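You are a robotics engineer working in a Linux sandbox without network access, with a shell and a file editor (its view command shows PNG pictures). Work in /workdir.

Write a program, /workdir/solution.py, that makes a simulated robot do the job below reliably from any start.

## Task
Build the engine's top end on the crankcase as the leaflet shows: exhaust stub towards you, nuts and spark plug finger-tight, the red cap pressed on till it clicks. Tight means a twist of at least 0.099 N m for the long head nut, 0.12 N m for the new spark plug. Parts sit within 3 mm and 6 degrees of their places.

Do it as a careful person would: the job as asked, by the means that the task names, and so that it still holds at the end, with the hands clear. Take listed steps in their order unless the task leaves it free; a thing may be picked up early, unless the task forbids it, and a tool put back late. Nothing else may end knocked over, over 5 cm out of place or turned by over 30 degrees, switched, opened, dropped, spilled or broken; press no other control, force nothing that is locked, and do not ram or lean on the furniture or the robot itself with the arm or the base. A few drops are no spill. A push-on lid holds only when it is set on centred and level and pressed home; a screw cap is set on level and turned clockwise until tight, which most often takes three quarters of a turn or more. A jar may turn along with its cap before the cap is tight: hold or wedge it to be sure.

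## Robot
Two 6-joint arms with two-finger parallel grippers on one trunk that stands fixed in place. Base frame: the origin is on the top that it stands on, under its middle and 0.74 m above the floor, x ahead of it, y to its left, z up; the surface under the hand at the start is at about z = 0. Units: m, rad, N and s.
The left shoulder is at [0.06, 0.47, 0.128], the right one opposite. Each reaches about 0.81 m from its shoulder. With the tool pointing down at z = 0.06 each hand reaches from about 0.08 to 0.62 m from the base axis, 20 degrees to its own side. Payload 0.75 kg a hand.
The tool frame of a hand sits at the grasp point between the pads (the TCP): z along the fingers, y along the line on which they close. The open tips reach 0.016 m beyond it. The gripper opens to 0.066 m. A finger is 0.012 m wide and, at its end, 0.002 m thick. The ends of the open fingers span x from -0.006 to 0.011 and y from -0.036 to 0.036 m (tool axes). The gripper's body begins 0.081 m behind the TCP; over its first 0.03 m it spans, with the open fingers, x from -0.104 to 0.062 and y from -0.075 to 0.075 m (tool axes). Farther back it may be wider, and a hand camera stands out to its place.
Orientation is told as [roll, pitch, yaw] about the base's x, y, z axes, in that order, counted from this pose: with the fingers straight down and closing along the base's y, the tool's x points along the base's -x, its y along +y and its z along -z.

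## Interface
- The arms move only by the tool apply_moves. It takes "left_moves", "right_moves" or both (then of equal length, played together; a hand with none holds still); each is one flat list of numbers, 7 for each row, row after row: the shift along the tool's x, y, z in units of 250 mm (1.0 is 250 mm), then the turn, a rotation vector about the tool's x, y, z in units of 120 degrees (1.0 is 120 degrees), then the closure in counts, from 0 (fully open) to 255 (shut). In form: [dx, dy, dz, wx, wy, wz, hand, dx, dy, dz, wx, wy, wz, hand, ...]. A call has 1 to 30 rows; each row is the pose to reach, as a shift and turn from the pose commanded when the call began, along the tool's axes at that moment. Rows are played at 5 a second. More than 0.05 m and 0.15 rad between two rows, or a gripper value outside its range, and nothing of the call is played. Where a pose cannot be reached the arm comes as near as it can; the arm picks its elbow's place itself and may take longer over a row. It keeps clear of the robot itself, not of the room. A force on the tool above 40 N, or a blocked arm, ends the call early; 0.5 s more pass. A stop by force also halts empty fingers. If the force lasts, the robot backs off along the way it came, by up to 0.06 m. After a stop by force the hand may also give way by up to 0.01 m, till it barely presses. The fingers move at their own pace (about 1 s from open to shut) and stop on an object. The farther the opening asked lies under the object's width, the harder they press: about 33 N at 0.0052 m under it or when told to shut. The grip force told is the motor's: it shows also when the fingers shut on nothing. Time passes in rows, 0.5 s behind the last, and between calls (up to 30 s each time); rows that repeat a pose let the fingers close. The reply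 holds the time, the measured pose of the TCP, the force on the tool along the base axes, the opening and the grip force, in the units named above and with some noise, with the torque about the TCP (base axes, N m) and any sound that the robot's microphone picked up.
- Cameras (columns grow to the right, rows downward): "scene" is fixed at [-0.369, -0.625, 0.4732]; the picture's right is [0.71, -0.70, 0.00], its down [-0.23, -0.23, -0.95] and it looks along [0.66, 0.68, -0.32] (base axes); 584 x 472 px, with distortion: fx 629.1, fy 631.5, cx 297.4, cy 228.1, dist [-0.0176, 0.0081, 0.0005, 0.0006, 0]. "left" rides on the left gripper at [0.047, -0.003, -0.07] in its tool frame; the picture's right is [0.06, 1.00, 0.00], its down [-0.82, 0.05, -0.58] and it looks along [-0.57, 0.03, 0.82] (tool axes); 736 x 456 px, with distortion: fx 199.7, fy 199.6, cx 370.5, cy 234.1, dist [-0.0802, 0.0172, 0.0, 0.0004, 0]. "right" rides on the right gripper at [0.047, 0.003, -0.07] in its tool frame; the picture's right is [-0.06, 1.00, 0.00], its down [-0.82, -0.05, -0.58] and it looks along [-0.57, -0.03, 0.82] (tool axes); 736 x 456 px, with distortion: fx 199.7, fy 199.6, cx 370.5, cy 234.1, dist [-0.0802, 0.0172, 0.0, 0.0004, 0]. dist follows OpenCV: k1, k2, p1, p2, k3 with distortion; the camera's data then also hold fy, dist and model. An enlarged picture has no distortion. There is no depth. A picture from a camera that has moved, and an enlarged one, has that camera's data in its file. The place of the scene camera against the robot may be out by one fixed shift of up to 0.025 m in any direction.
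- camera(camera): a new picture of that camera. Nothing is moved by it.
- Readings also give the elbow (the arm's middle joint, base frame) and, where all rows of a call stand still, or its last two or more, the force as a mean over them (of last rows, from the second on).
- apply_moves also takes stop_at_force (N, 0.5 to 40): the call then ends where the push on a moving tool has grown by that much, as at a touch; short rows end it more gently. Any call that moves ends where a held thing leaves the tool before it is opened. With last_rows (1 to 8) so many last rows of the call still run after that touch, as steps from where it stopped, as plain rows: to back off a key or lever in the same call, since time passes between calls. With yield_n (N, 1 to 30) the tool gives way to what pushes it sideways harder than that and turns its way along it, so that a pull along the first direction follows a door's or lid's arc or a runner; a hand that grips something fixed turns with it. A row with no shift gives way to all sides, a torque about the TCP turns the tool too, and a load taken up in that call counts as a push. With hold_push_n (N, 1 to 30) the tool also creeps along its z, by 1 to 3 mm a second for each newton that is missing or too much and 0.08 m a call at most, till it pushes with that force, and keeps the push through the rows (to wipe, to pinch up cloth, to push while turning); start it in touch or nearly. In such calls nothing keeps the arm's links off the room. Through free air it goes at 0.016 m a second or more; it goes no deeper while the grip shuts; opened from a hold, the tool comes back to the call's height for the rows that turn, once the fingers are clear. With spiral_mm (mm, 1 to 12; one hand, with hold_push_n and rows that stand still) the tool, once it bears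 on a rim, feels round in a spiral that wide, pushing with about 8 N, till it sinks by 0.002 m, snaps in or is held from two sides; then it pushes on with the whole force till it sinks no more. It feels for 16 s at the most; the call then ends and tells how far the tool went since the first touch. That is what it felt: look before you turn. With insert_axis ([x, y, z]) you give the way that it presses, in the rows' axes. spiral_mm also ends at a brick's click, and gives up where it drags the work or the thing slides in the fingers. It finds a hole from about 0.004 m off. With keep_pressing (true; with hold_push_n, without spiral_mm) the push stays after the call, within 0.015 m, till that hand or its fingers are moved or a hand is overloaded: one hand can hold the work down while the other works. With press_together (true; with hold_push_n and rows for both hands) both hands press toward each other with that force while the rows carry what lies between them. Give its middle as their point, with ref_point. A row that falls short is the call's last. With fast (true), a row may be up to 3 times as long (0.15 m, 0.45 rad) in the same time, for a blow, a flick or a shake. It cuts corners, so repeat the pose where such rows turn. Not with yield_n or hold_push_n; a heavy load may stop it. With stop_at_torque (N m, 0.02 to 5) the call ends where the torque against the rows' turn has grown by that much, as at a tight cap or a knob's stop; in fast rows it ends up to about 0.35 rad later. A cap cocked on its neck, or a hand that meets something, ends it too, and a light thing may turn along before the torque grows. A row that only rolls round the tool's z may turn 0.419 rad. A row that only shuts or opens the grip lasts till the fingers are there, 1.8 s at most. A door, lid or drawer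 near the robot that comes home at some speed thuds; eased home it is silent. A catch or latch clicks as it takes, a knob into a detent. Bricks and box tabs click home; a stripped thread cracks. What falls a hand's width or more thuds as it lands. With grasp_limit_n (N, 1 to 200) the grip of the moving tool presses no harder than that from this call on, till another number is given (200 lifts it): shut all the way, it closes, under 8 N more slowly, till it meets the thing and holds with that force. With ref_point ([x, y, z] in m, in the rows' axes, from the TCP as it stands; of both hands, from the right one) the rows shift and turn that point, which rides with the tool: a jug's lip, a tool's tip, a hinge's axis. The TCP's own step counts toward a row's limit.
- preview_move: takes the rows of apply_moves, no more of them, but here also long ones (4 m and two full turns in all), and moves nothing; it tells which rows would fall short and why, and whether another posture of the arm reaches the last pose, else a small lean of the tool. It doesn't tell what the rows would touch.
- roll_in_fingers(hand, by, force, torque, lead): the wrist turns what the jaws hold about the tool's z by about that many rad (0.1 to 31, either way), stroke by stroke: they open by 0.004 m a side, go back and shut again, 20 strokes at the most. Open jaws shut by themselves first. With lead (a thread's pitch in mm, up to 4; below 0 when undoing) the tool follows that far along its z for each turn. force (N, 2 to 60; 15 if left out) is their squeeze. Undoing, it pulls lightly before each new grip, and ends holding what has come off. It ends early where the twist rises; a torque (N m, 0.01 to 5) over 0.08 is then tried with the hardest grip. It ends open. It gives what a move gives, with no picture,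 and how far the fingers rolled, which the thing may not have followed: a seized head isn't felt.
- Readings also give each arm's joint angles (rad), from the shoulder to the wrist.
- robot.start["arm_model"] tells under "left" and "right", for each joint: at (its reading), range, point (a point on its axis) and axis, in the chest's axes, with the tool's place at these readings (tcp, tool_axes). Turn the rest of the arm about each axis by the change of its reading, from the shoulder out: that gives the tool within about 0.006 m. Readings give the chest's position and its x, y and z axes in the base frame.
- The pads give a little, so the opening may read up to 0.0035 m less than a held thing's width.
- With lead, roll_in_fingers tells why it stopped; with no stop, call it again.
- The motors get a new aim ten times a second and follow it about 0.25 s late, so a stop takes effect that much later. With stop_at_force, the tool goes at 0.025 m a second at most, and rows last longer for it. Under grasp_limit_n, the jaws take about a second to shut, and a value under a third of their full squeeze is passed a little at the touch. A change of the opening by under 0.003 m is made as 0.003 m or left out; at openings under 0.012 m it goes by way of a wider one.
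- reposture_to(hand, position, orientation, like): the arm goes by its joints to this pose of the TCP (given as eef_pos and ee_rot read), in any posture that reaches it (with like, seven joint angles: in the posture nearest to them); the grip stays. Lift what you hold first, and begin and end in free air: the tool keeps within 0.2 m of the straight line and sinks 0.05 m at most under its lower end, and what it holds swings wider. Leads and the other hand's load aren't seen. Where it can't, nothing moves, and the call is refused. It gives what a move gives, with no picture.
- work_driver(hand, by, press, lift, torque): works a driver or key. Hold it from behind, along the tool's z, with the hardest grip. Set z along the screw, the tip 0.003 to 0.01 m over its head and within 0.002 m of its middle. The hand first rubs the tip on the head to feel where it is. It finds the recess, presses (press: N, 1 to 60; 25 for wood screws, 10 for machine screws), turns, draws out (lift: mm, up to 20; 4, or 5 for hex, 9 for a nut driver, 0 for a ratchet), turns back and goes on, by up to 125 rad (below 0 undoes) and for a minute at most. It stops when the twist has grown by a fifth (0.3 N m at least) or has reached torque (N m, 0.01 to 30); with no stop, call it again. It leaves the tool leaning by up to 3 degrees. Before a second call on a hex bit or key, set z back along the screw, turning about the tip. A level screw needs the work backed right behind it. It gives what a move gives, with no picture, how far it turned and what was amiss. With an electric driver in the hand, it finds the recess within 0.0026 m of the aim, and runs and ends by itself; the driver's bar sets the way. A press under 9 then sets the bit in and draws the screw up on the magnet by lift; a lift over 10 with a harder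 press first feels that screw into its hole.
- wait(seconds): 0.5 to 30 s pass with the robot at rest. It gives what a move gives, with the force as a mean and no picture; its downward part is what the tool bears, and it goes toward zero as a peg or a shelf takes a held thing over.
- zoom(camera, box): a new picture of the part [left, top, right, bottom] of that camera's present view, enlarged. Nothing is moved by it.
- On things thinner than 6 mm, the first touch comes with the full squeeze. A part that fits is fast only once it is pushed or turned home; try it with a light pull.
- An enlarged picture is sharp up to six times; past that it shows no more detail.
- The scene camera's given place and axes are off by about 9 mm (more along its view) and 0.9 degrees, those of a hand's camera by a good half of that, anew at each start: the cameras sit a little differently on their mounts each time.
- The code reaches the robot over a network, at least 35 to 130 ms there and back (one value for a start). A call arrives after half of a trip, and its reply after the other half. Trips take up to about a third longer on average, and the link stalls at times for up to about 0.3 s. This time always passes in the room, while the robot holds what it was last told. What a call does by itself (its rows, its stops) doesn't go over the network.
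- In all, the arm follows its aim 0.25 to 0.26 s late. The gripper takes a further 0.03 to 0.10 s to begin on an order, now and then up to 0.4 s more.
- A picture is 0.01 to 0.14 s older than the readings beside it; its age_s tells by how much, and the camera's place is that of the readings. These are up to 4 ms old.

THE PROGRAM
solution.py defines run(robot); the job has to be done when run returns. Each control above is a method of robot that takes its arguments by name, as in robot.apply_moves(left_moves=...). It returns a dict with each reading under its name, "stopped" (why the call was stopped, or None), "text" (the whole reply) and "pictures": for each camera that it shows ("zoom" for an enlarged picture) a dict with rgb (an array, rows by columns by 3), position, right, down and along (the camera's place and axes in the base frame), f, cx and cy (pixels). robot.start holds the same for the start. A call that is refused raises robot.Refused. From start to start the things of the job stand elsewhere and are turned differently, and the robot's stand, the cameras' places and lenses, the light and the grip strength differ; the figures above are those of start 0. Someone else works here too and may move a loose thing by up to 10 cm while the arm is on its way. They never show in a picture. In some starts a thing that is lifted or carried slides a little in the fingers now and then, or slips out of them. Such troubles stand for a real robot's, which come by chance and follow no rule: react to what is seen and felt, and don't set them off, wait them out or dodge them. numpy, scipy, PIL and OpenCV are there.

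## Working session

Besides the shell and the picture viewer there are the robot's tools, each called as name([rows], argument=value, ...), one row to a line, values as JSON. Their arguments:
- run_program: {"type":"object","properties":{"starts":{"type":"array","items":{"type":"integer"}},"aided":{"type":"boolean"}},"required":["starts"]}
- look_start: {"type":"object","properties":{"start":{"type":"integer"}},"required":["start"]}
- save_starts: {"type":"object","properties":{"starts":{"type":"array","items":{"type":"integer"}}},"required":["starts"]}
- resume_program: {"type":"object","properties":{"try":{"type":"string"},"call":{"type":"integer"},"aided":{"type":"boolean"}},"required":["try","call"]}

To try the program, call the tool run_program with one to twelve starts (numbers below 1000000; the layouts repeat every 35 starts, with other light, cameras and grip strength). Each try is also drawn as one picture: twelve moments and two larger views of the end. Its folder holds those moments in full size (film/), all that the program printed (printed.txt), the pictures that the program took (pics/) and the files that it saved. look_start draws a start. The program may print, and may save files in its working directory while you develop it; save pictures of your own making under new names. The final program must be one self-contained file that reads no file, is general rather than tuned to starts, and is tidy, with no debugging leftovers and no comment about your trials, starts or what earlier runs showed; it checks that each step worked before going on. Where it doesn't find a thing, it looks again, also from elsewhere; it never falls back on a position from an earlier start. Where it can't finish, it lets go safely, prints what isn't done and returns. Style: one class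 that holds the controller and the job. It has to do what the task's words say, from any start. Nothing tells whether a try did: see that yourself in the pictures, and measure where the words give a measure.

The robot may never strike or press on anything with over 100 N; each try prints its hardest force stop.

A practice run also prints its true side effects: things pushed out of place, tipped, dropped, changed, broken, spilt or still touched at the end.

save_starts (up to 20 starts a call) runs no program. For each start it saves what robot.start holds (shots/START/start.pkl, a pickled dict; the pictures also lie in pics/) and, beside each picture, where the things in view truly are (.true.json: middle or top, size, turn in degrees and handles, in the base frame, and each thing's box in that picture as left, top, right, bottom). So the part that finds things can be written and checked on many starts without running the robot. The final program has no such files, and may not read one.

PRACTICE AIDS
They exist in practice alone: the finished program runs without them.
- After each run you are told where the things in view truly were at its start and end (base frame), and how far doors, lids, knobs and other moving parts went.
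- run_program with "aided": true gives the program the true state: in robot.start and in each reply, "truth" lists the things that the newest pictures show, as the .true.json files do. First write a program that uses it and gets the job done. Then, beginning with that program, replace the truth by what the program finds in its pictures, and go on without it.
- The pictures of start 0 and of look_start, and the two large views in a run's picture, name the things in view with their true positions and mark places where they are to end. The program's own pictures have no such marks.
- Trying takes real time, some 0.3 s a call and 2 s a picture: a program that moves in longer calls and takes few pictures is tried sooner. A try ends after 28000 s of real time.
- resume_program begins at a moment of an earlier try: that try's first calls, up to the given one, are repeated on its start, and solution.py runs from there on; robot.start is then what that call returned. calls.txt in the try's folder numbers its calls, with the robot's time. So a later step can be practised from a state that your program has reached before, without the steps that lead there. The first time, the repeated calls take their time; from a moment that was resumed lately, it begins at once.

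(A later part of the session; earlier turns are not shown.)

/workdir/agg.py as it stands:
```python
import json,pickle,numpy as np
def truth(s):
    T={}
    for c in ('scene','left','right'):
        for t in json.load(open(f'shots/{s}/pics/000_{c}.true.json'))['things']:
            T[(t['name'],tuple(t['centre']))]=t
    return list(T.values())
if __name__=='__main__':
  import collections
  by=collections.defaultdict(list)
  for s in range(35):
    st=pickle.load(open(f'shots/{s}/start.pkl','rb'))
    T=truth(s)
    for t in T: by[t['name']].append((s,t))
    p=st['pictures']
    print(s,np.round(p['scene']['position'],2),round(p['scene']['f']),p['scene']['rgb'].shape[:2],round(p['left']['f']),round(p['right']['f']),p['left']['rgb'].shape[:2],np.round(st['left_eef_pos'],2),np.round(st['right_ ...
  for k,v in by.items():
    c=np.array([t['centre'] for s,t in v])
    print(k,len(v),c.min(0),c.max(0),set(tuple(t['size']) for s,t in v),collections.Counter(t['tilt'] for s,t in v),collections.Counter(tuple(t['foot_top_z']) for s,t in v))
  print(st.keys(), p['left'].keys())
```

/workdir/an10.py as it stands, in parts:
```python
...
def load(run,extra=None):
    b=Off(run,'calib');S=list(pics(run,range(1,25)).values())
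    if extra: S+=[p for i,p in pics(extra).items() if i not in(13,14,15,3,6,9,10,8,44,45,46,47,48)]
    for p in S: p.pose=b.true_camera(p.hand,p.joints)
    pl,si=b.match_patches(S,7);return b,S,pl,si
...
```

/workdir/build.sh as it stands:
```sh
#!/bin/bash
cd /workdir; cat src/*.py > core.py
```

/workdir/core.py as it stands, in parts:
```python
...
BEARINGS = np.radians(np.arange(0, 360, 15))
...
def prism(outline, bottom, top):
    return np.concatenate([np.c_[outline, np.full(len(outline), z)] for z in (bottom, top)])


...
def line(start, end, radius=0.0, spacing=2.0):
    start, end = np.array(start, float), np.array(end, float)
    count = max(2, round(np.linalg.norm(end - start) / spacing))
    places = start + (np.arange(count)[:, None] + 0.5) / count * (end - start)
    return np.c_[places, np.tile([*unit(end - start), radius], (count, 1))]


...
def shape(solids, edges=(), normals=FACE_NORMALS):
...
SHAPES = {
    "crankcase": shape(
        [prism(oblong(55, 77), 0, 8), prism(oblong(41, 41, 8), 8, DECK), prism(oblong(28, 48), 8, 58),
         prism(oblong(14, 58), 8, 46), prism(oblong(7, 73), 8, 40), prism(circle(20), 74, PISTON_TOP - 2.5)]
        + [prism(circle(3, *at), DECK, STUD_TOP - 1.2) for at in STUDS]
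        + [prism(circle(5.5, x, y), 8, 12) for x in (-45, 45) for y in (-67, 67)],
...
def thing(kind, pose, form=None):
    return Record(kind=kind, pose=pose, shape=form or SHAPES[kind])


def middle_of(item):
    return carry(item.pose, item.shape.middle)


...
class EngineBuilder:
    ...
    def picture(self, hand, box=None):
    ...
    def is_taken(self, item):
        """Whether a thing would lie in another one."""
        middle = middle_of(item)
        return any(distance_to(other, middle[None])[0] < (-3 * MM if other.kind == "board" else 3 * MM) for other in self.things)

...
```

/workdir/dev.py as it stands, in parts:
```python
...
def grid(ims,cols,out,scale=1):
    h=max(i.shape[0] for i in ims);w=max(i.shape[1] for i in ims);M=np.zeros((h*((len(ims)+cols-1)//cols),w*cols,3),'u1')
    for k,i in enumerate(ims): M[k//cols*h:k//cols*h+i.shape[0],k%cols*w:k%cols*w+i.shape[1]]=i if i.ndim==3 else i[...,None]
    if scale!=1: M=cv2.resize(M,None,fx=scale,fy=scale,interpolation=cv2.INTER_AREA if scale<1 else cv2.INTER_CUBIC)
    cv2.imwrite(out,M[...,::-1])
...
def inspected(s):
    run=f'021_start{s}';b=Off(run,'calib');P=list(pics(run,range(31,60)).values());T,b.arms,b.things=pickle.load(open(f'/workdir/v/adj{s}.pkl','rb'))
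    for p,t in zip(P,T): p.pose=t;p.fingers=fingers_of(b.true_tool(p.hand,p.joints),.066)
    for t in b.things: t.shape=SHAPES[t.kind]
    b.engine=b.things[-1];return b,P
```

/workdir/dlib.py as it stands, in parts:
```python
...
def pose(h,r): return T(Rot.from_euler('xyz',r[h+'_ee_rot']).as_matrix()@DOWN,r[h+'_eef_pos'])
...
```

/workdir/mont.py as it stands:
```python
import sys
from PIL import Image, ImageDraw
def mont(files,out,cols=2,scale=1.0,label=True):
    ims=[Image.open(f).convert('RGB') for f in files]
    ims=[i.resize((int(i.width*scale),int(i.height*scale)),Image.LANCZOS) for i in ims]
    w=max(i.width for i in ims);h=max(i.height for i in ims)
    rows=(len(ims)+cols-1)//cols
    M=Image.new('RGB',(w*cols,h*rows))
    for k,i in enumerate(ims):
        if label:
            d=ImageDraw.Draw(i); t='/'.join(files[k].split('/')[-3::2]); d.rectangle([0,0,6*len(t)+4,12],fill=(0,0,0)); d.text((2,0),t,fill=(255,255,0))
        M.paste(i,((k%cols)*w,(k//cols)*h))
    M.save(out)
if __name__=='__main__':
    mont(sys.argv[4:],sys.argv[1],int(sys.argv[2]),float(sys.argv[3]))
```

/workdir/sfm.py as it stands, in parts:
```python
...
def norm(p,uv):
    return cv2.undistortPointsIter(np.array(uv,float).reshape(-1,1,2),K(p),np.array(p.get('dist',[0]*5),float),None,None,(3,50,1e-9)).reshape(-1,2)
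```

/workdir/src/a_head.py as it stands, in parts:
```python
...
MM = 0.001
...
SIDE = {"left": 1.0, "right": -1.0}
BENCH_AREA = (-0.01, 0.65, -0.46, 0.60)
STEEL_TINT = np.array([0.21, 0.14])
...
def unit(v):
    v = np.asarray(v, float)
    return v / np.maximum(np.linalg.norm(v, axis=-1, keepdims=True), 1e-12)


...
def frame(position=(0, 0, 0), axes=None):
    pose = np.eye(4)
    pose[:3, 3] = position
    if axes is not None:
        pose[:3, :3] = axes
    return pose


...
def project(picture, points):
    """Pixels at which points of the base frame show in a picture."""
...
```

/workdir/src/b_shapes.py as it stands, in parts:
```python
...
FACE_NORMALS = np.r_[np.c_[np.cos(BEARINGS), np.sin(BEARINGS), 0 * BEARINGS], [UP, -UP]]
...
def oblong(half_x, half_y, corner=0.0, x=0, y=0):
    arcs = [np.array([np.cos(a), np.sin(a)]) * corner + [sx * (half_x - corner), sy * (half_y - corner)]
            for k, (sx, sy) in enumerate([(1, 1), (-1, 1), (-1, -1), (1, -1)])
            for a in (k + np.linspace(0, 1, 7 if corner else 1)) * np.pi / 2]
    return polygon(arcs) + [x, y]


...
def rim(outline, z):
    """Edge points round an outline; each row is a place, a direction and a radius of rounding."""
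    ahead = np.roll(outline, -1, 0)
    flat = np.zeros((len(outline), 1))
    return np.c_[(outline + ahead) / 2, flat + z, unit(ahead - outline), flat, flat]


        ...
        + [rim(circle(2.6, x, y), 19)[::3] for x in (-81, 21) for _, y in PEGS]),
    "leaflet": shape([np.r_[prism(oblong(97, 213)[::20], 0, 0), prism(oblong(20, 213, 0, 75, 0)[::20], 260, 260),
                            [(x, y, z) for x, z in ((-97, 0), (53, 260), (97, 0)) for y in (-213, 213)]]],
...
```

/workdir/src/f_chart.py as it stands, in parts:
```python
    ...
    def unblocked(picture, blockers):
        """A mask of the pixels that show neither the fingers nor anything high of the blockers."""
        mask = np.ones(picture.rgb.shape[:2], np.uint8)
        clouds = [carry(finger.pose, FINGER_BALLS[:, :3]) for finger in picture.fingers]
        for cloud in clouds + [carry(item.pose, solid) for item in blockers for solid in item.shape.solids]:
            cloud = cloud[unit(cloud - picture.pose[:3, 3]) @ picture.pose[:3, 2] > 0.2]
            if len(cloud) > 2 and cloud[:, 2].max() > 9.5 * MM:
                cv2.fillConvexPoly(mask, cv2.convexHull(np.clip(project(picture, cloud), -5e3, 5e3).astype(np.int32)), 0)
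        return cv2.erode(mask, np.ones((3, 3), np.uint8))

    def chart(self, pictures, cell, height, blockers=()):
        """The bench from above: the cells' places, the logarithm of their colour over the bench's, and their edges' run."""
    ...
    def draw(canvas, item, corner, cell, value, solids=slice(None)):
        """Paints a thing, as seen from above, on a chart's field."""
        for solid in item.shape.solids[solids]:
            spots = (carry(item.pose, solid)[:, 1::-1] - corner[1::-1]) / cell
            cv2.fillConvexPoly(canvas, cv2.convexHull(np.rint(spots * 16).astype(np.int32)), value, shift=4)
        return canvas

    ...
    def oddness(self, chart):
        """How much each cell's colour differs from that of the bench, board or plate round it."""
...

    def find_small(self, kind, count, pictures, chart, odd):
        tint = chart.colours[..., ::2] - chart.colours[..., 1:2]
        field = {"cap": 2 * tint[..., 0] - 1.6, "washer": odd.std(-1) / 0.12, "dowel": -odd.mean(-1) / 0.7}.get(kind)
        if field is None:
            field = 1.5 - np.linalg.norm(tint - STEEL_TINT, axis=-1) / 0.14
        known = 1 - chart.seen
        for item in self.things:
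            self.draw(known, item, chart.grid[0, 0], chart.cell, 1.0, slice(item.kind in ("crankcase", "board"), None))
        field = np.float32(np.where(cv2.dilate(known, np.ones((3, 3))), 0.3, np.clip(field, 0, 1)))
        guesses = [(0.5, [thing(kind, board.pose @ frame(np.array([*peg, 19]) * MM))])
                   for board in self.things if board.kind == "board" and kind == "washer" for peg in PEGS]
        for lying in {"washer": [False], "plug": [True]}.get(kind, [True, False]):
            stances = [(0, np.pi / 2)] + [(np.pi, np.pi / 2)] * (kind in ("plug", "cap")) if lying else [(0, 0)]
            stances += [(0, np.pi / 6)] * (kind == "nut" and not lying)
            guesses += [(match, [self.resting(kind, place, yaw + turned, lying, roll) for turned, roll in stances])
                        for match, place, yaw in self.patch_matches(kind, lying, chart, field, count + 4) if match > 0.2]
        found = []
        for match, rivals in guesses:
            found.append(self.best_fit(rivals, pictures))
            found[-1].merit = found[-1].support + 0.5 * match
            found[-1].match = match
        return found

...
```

```bash
cd /workdir && python - <<'E'
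p='src/a_head.py';s=open(p).read()
s=s.replace("BENCH_AREA = (-0.01, 0.65, -0.46, 0.60)","BENCH_AREA = (-0.06, 0.68, -0.50, 0.60)")
open(p,'w').write(s)
p='src/f_chart.py';s=open(p).read()
s=s.replace('''    def find_small(self, kind, count, pictures, chart, odd):
        tint = chart.colours[..., ::2] - chart.colours[..., 1:2]
        field = {"cap": 2 * tint[..., 0] - 1.6, "washer": odd.std(-1) / 0.12, "dowel": -odd.mean(-1) / 0.7}.get(kind)
        if field is None:
            field = 1.5 - np.linalg.norm(tint - STEEL_TINT, axis=-1) / 0.14
        known = 1 - chart.seen
        for item in self.things:
            self.draw(known, item, chart.grid[0, 0], chart.cell, 1.0, slice(item.kind in ("crankcase", "board"), None))
        field = np.float32(np.where(cv2.dilate(known, np.ones((3, 3))), 0.3, np.clip(field, 0, 1)))
''','''    def covered(self, chart):
        """The chart's cells that are unseen or show a thing already found."""
        known = 1 - chart.seen
        for item in self.things:
            self.draw(known, item, chart.grid[0, 0], chart.cell, 1.0, slice(item.kind in ("crankcase", "board"), None))
        return cv2.dilate(known, np.ones((3, 3))) > 0

    def find_foreign(self, chart, odd):
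        """Takes whatever else is large for an obstacle: a tall one where it is white, as another leaflet is."""
        marked = np.uint8((odd.std(-1) > 0.07) & (odd.mean(-1) > -0.4) & ~self.covered(chart))
        marked = cv2.morphologyEx(cv2.morphologyEx(marked, cv2.MORPH_CLOSE, np.ones((3, 3))), cv2.MORPH_OPEN, np.ones((9, 9)))
        count, labels, stats, _ = cv2.connectedComponentsWithStats(marked)
        for label in np.flatnonzero(stats[:, cv2.CC_STAT_AREA] * chart.cell ** 2 > 0.0014)[1:]:
            outline = cv2.convexHull(chart.grid[labels == label][:, :2])[:, 0] / MM
            white = np.median(odd[labels == label].min(-1)) > 0.8 and stats[label, cv2.CC_STAT_AREA] * chart.cell ** 2 > 0.003
            self.things.append(thing("foreign", frame(), shape([prism(outline, 0, 200 if white else 30)])))

    @staticmethod
    def without_streaks(field):
        """A field less all in it that is longer than a dowel."""
        streaks = []
        for angle in BEARINGS[:12]:
            reach = np.rint(12 * np.array([np.cos(angle), np.sin(angle)])).astype(int)
            streaks.append(cv2.morphologyEx(field, cv2.MORPH_OPEN, cv2.line(np.zeros((25, 25), np.uint8), 12 - reach, 12 + reach, 1)))
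        return field - np.max(streaks, 0)

    def find_small(self, kind, count, pictures, chart, odd):
        tint = chart.colours[..., ::2] - chart.colours[..., 1:2]
        if kind == "dowel":
            field = self.without_streaks(np.maximum(-odd.mean(-1), 0)) / 0.55
        else:
            field = {"cap": 2 * tint[..., 0] - 1.6, "washer": odd.std(-1) / 0.12}.get(kind, 1.5 - np.linalg.norm(tint - STEEL_TINT, axis=-1) / 0.14)
        field = np.float32(np.where(self.covered(chart), 0.1 if kind == "dowel" else 0.3, np.clip(field, 0, 1)))
        self.field=field
''')
open(p,'w').write(s)
E
./build.sh; cat > an34.py <<'E'
from dev import *
import sys
ims=[]
for s in sys.argv[1:]:
    b,P=inspected(s);b.things=pickle.load(open(f'v/things{s}.pkl','rb'));b.note=lambda *a:0
    for x in b.things: x.shape=SHAPES[x.kind]
    ch=b.chart(P,.001,.009,[x for x in b.things if x.kind!='board']);odd=b.oddness(ch);b.find_foreign(ch,odd)
    im=np.uint8(np.clip(np.exp(ch.colours)*[60,80,68],0,255)*ch.seen[...,None]).copy()
    for x in b.things:
        if x.kind=='foreign': cv2.polylines(im,[cv2.convexHull(((x.shape.points[:,1::-1]-ch.grid[0,0,1::-1])/.001).astype(np.int32))],True,(255,0,255) if x.shape.height>.1 else (0,255,255),2)
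    ims.append(label(np.ascontiguousarray(im[::-1,::-1]),s))
grid(ims,3,'v/a.png',.55)
E
python an34.py 1 12 22 26 5 14 8 29 33
```

```text
Traceback (most recent call last):
  File "/workdir/an34.py", line 7, in <module>
    ch=b.chart(P,.001,.009,[x for x in b.things if x.kind!='board']);odd=b.oddness(ch);b.find_foreign(ch,odd)
                                                                                       ~~~~~~~~~~~~~~^^^^^^^^
  File "/workdir/core.py", line 956, in find_foreign
    outline = cv2.convexHull(chart.grid[labels == label][:, :2])[:, 0] / MM
              ~~~~~~~~~~~~~~^^^^^^^^^^^^^^^^^^^^^^^^^^^^^^^^^^^^
cv2.error: OpenCV(4.12.0) /io/opencv/modules/imgproc/src/convhull.cpp:143: error: (-215:Assertion failed) total >= 0 && (depth == CV_32F || depth == CV_32S) in function 'convexHull'
```

View /workdir/v/a.png

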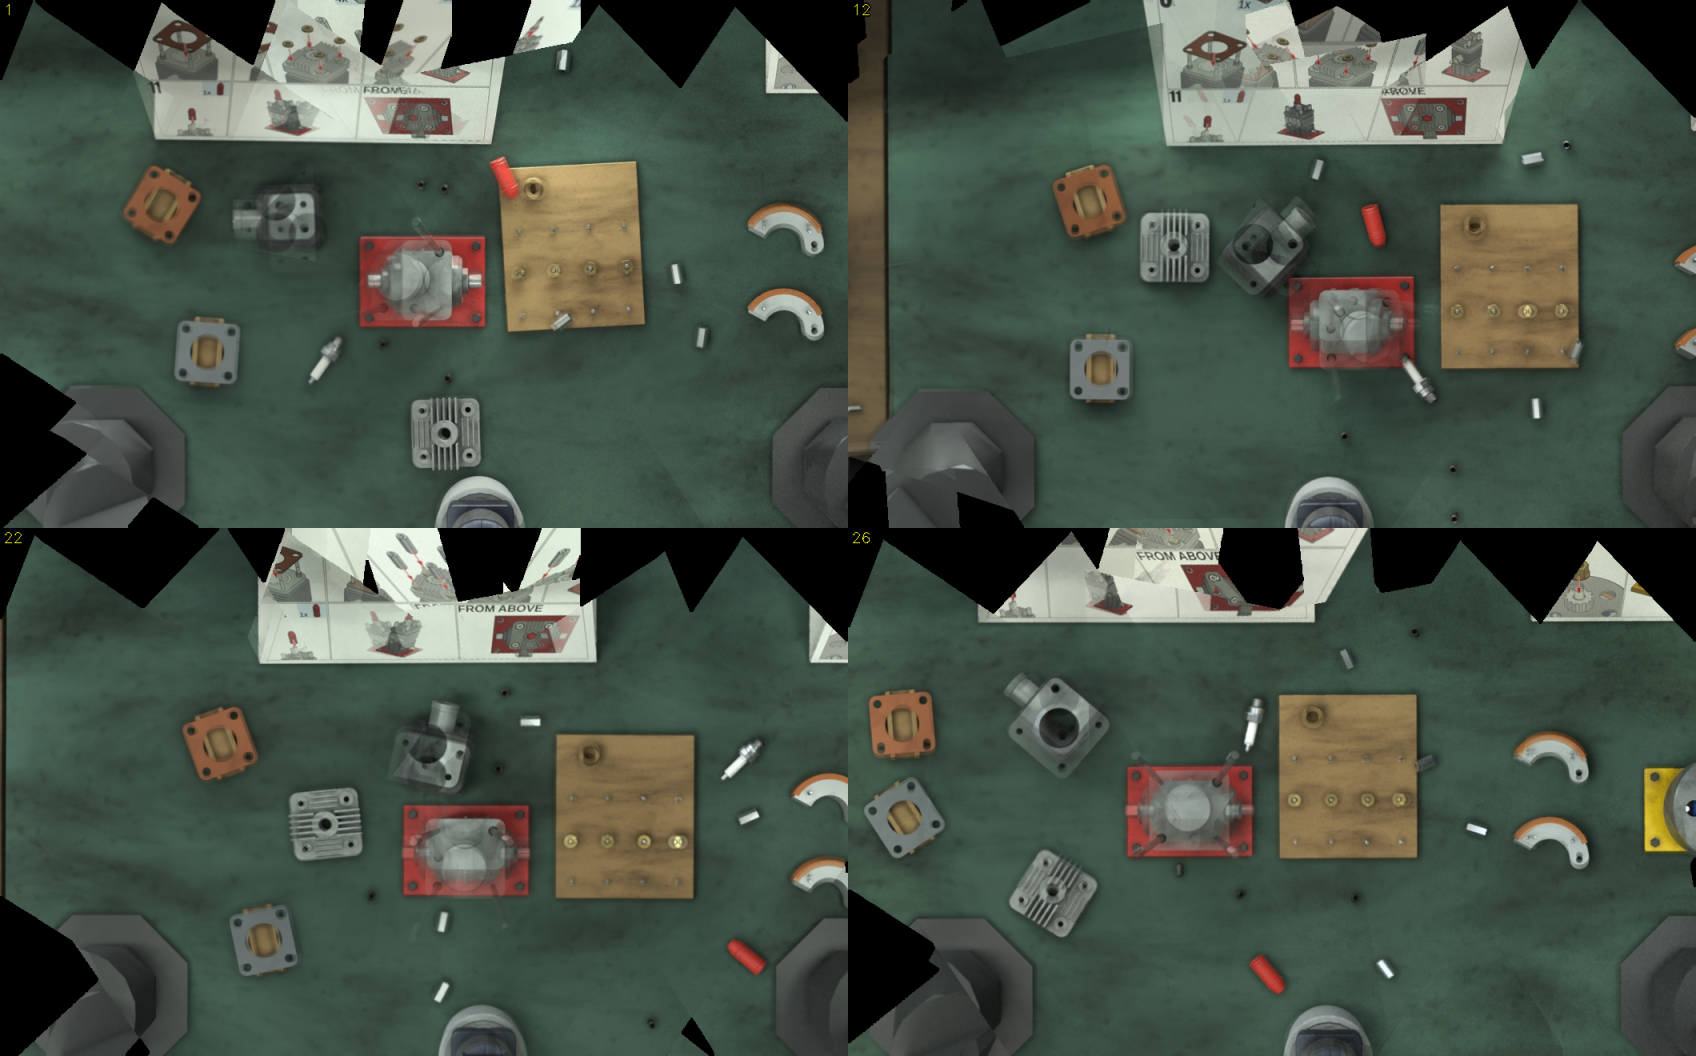

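```bash
cd /workdir && sed -i 's/cv2.convexHull(chart.grid\[labels == label\]\[:, :2\])/cv2.convexHull(np.float32(chart.grid[labels == label][:, :2].copy()))/' src/f_chart.py && ./build.sh && python an34.py 1 12 22 26 5 14 8 29 33 && echo ok
```

```text
ok
```

View /workdir/v/a.png

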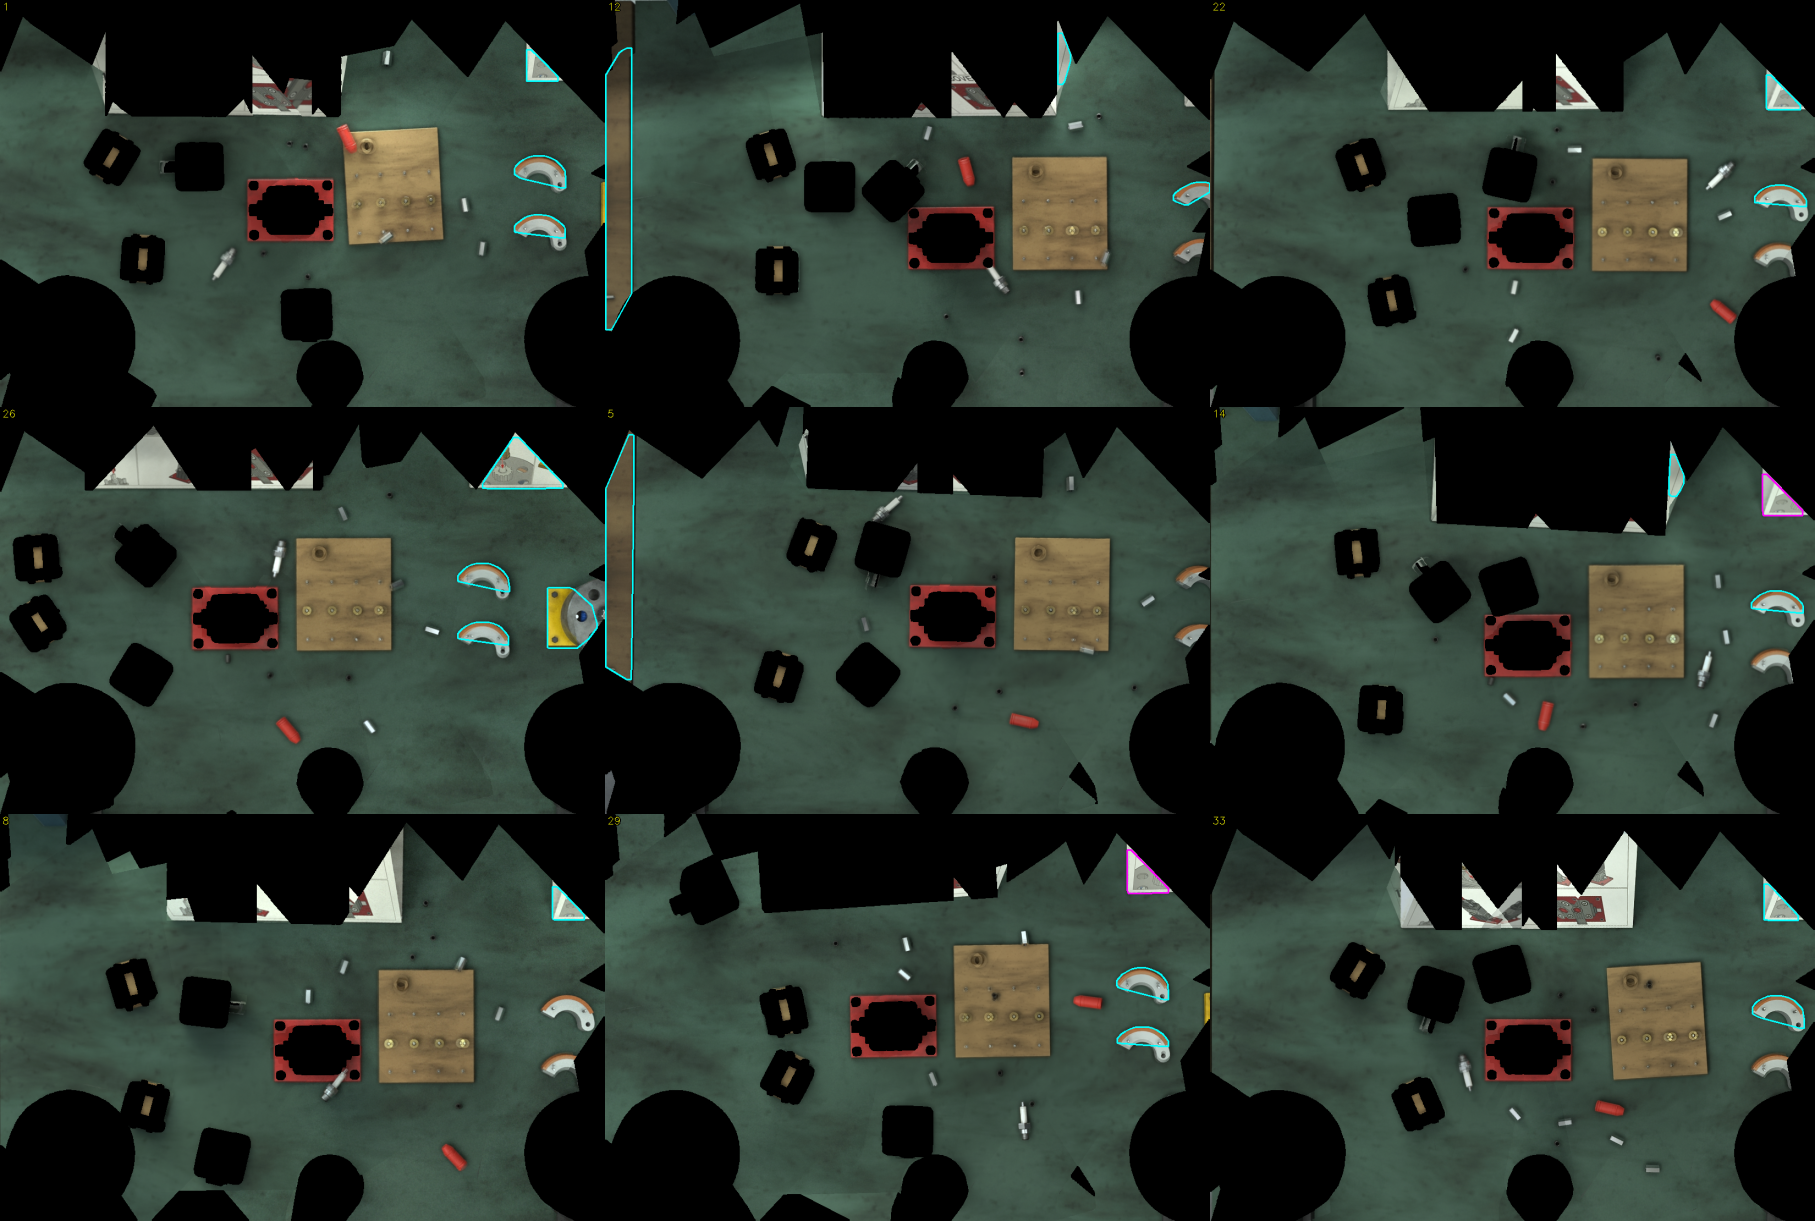

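```bash
cd /workdir && python - <<'E'
p='src/f_chart.py';s=open(p).read()
a=s.index('    def find_foreign');b=s.index('    @staticmethod\n    def without_streaks')
s=s[:a]+'''    def find_foreign(self, chart, odd):
        """Takes whatever else is large for an obstacle, and for a tall one where it stands as far back as the leaflet."""
        marked = np.uint8(((odd.std(-1) > 0.07) | (odd.mean(-1) > 0.5)) & (odd.mean(-1) > -0.4) & ~self.covered(chart))
        marked = cv2.morphologyEx(cv2.morphologyEx(marked, cv2.MORPH_CLOSE, np.ones((3, 3))), cv2.MORPH_OPEN, np.ones((9, 9)))
        count, labels = cv2.connectedComponents(marked)
        for label in range(1, count):
            cells = np.float32(chart.grid[labels == label][:, :2] / MM, order="C")
            outline = cv2.convexHull(cells)[:, 0]
            if 1400 < len(cells) > 0.5 * cv2.contourArea(outline):
                self.things.append(thing("foreign", frame(), shape([prism(outline, 0, 200 if cells[:, 0].min() > 450 else 30)])))

'''+s[b:]
s=s.replace('np.float32(chart.grid[labels == label][:, :2] / MM, order="C")','np.ascontiguousarray(chart.grid[labels == label][:, :2] / MM, np.float32)')
s=s.replace('''            cloud = cloud[unit(cloud - picture.pose[:3, 3]) @ picture.pose[:3, 2] > 0.2]
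            if len(cloud) > 2 and cloud[:, 2].max() > 9.5 * MM:
                cv2.fillConvexPoly(mask, cv2.convexHull(np.clip(project(picture, cloud), -5e3, 5e3).astype(np.int32)), 0)''','''            ahead = cloud[unit(cloud - picture.pose[:3, 3]) @ picture.pose[:3, 2] > 0.2]
            if len(ahead) > 2 and cloud[:, 2].max() > 9.5 * MM:
                cv2.fillConvexPoly(mask, cv2.convexHull(project(picture, ahead).astype(np.int32)), 0)''')
open(p,'w').write(s)
p='src/b_shapes.py';s=open(p).read()
a=s.index('    "leaflet": shape(');b=s.index('    "mast"')
s=s[:a]+'''    "leaflet": shape([np.array([(x, y, z) for z in range(0, 261, 52) for x in (z * 150 / 260 - 97, 97) for y in range(-213, 214, 71)])],
                     [rim(oblong(95, 210), 0)[::3]], normals=np.r_[FACE_NORMALS, [unit([-260, 0, 150])]]),
'''+s[b:]
open(p,'w').write(s)
p='an31.py';s=open(p).read()
s=s.replace("odd=b.oddness(ch);","odd=b.oddness(ch);b.find_foreign(ch,odd);")
open(p,'w').write(s)
E
./build.sh && python an34.py 1 12 22 26 5 14 8 29 33 && (python an31.py 1 2 4 5 8 12 & python an31.py 14 22 23 26 29 33; wait) | sed 's/cap.*nut/nut/'
```

```text
14 6s nut 48+82-0 42+74-1 41+75-1 40+71-2 x35+66|? / dowel 47+47|0 43+44|1 41+34|3 45+23-1 x33+24|9
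22 5s nut 49+80-3 48+76-1 37+77-2 35+80-1 x32+64|? / dowel 42+59|1 40+57|2 44+45|2 48+36|2 x29+23|?
23 5s nut 53+80-2 53+76-3 51+61-4 40+77-4 x34+54-? / dowel 45+47|2 39+57|2 45+42|1 35+44|3 x25+33|?
26 7s nut 65+68-2 64+65-2 51+81-3 56+70-2 x32+67|? / dowel 62+58-? 53+60|2 51+53|2 44+60|1 x39+26|3
29 6s nut 66+72-6 56+85-4 63+65-6 61+64-2 x25+54|? / dowel 56+68|2 53+72|5 56+51|3 55+42|5 x56+20|?
33 7s nut 71+61-1 68+67-1 64+74-0 59+68-1 x32+57|? / dowel 56+69|1 60+58|1 58+47|0 48+51|0 x33+47|?
1 7s nut 55+81-2 52+73-2 58+61-2 23+58|? x21+59-? / dowel 50+38|1 43+51|1 49+35|1 44+28-? x0+35|?
2 6s nut 58+81-1 60+72-1 57+76-1 56+69-1 x25+54|? / dowel 54+59|1 45+75|? 49+64|1 49+61|2 x32+30|?
4 6s nut 74+82-2 67+77-1 62+79-3 61+75-1 x32+51|? / dowel 55+55|3 57+43|? 51+50|? 52+44|2 x34+31|?
5 6s nut 59+92-7 63+74-7 60+70-1 63+59-6 x23+71-? / dowel 62+54|4 56+59|4 54+49|7 45+53|3 x34+35|?
8 6s nut 60+71-2 52+75-2 51+73-2 53+66-1 x24+54-? / dowel 49+70|2 51+50|2 42+49|2 47+33|? x35+42-6
12 6s nut 56+88-3 53+77-2 51+80-4 54+52-4 x24+63|? / dowel 44+54|? 48+46|? 41+36|? 34+41|3 x0+22|?
```

```bash
cd /workdir && python mont.py v/b.png 1 1 v/s{1,8,12,26,14}.png; cat > an35.py <<'E'
from dev import *
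b,P=inspected('1');b.things=pickle.load(open(f'v/things1.pkl','rb'));b.note=lambda *a:0
for x in b.things: x.shape=SHAPES[x.kind]
ch=b.chart(P,.001,.009,[x for x in b.things if x.kind!='board']);odd=b.oddness(ch);b.find_foreign(ch,odd)
F=b.find_small('nut',4,P,ch,odd)
for f in F: print(middle_of(f),f.support,f.match,b.is_taken(f))
print([(p.id,project(p,np.array([.574,-.106,.01])).round()) for p in P if abs(p.pose[0,3]-.45)<.05 and p.pose[1,3]<.1],P[0].size)
E
python an35.py
```

```text
[ 0.3067 -0.2459  0.0059] 0.553319496584305 0.8117163 False
[ 0.575  -0.104   0.0065] 0.0 0.7971649 False
[ 0.2274 -0.2769  0.0058] 0.5173091523502623 0.7285309 False
[0.1863 0.1993 0.0082] 0.42658935763786054 0.71219665 False
[ 0.2485 -0.1036  0.0156] 0.575956804673052 0.6077523 False
[0.2171 0.1817 0.0064] 0.2485140613494789 0.5929647 False
[-0.0555 -0.4231  0.0061] 0.20811158730950025 0.58621216 False
[0.2038 0.1864 0.0063] 0.2932667261071172 0.48246747 False
[ 0.58  -0.104  0.012] 0.0 0.71027285 False
[ 0.3112 -0.2428  0.0123] 0.26284219019493654 0.65945244 False
[-0.0529 -0.4174  0.012 ] 0.16472783687149883 0.6306535 False
[0.2237 0.1755 0.0114] 0.26375066580387274 0.6238526 False
[ 0.2332 -0.2781  0.0122] 0.2567807228054293 0.6190524 False
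[ 0.2502 -0.1063  0.0215] 0.29848526074644355 0.58535117 False
[0.2206 0.1213 0.0126] 0.2267410368239294 0.5815499 False
[0.183  0.2042 0.012 ] 0.26726649439748945 0.558027 False
[(41, array([671., 156.])), (42, array([544., 322.])), (47, array([559., 429.]))] [736 454]
```

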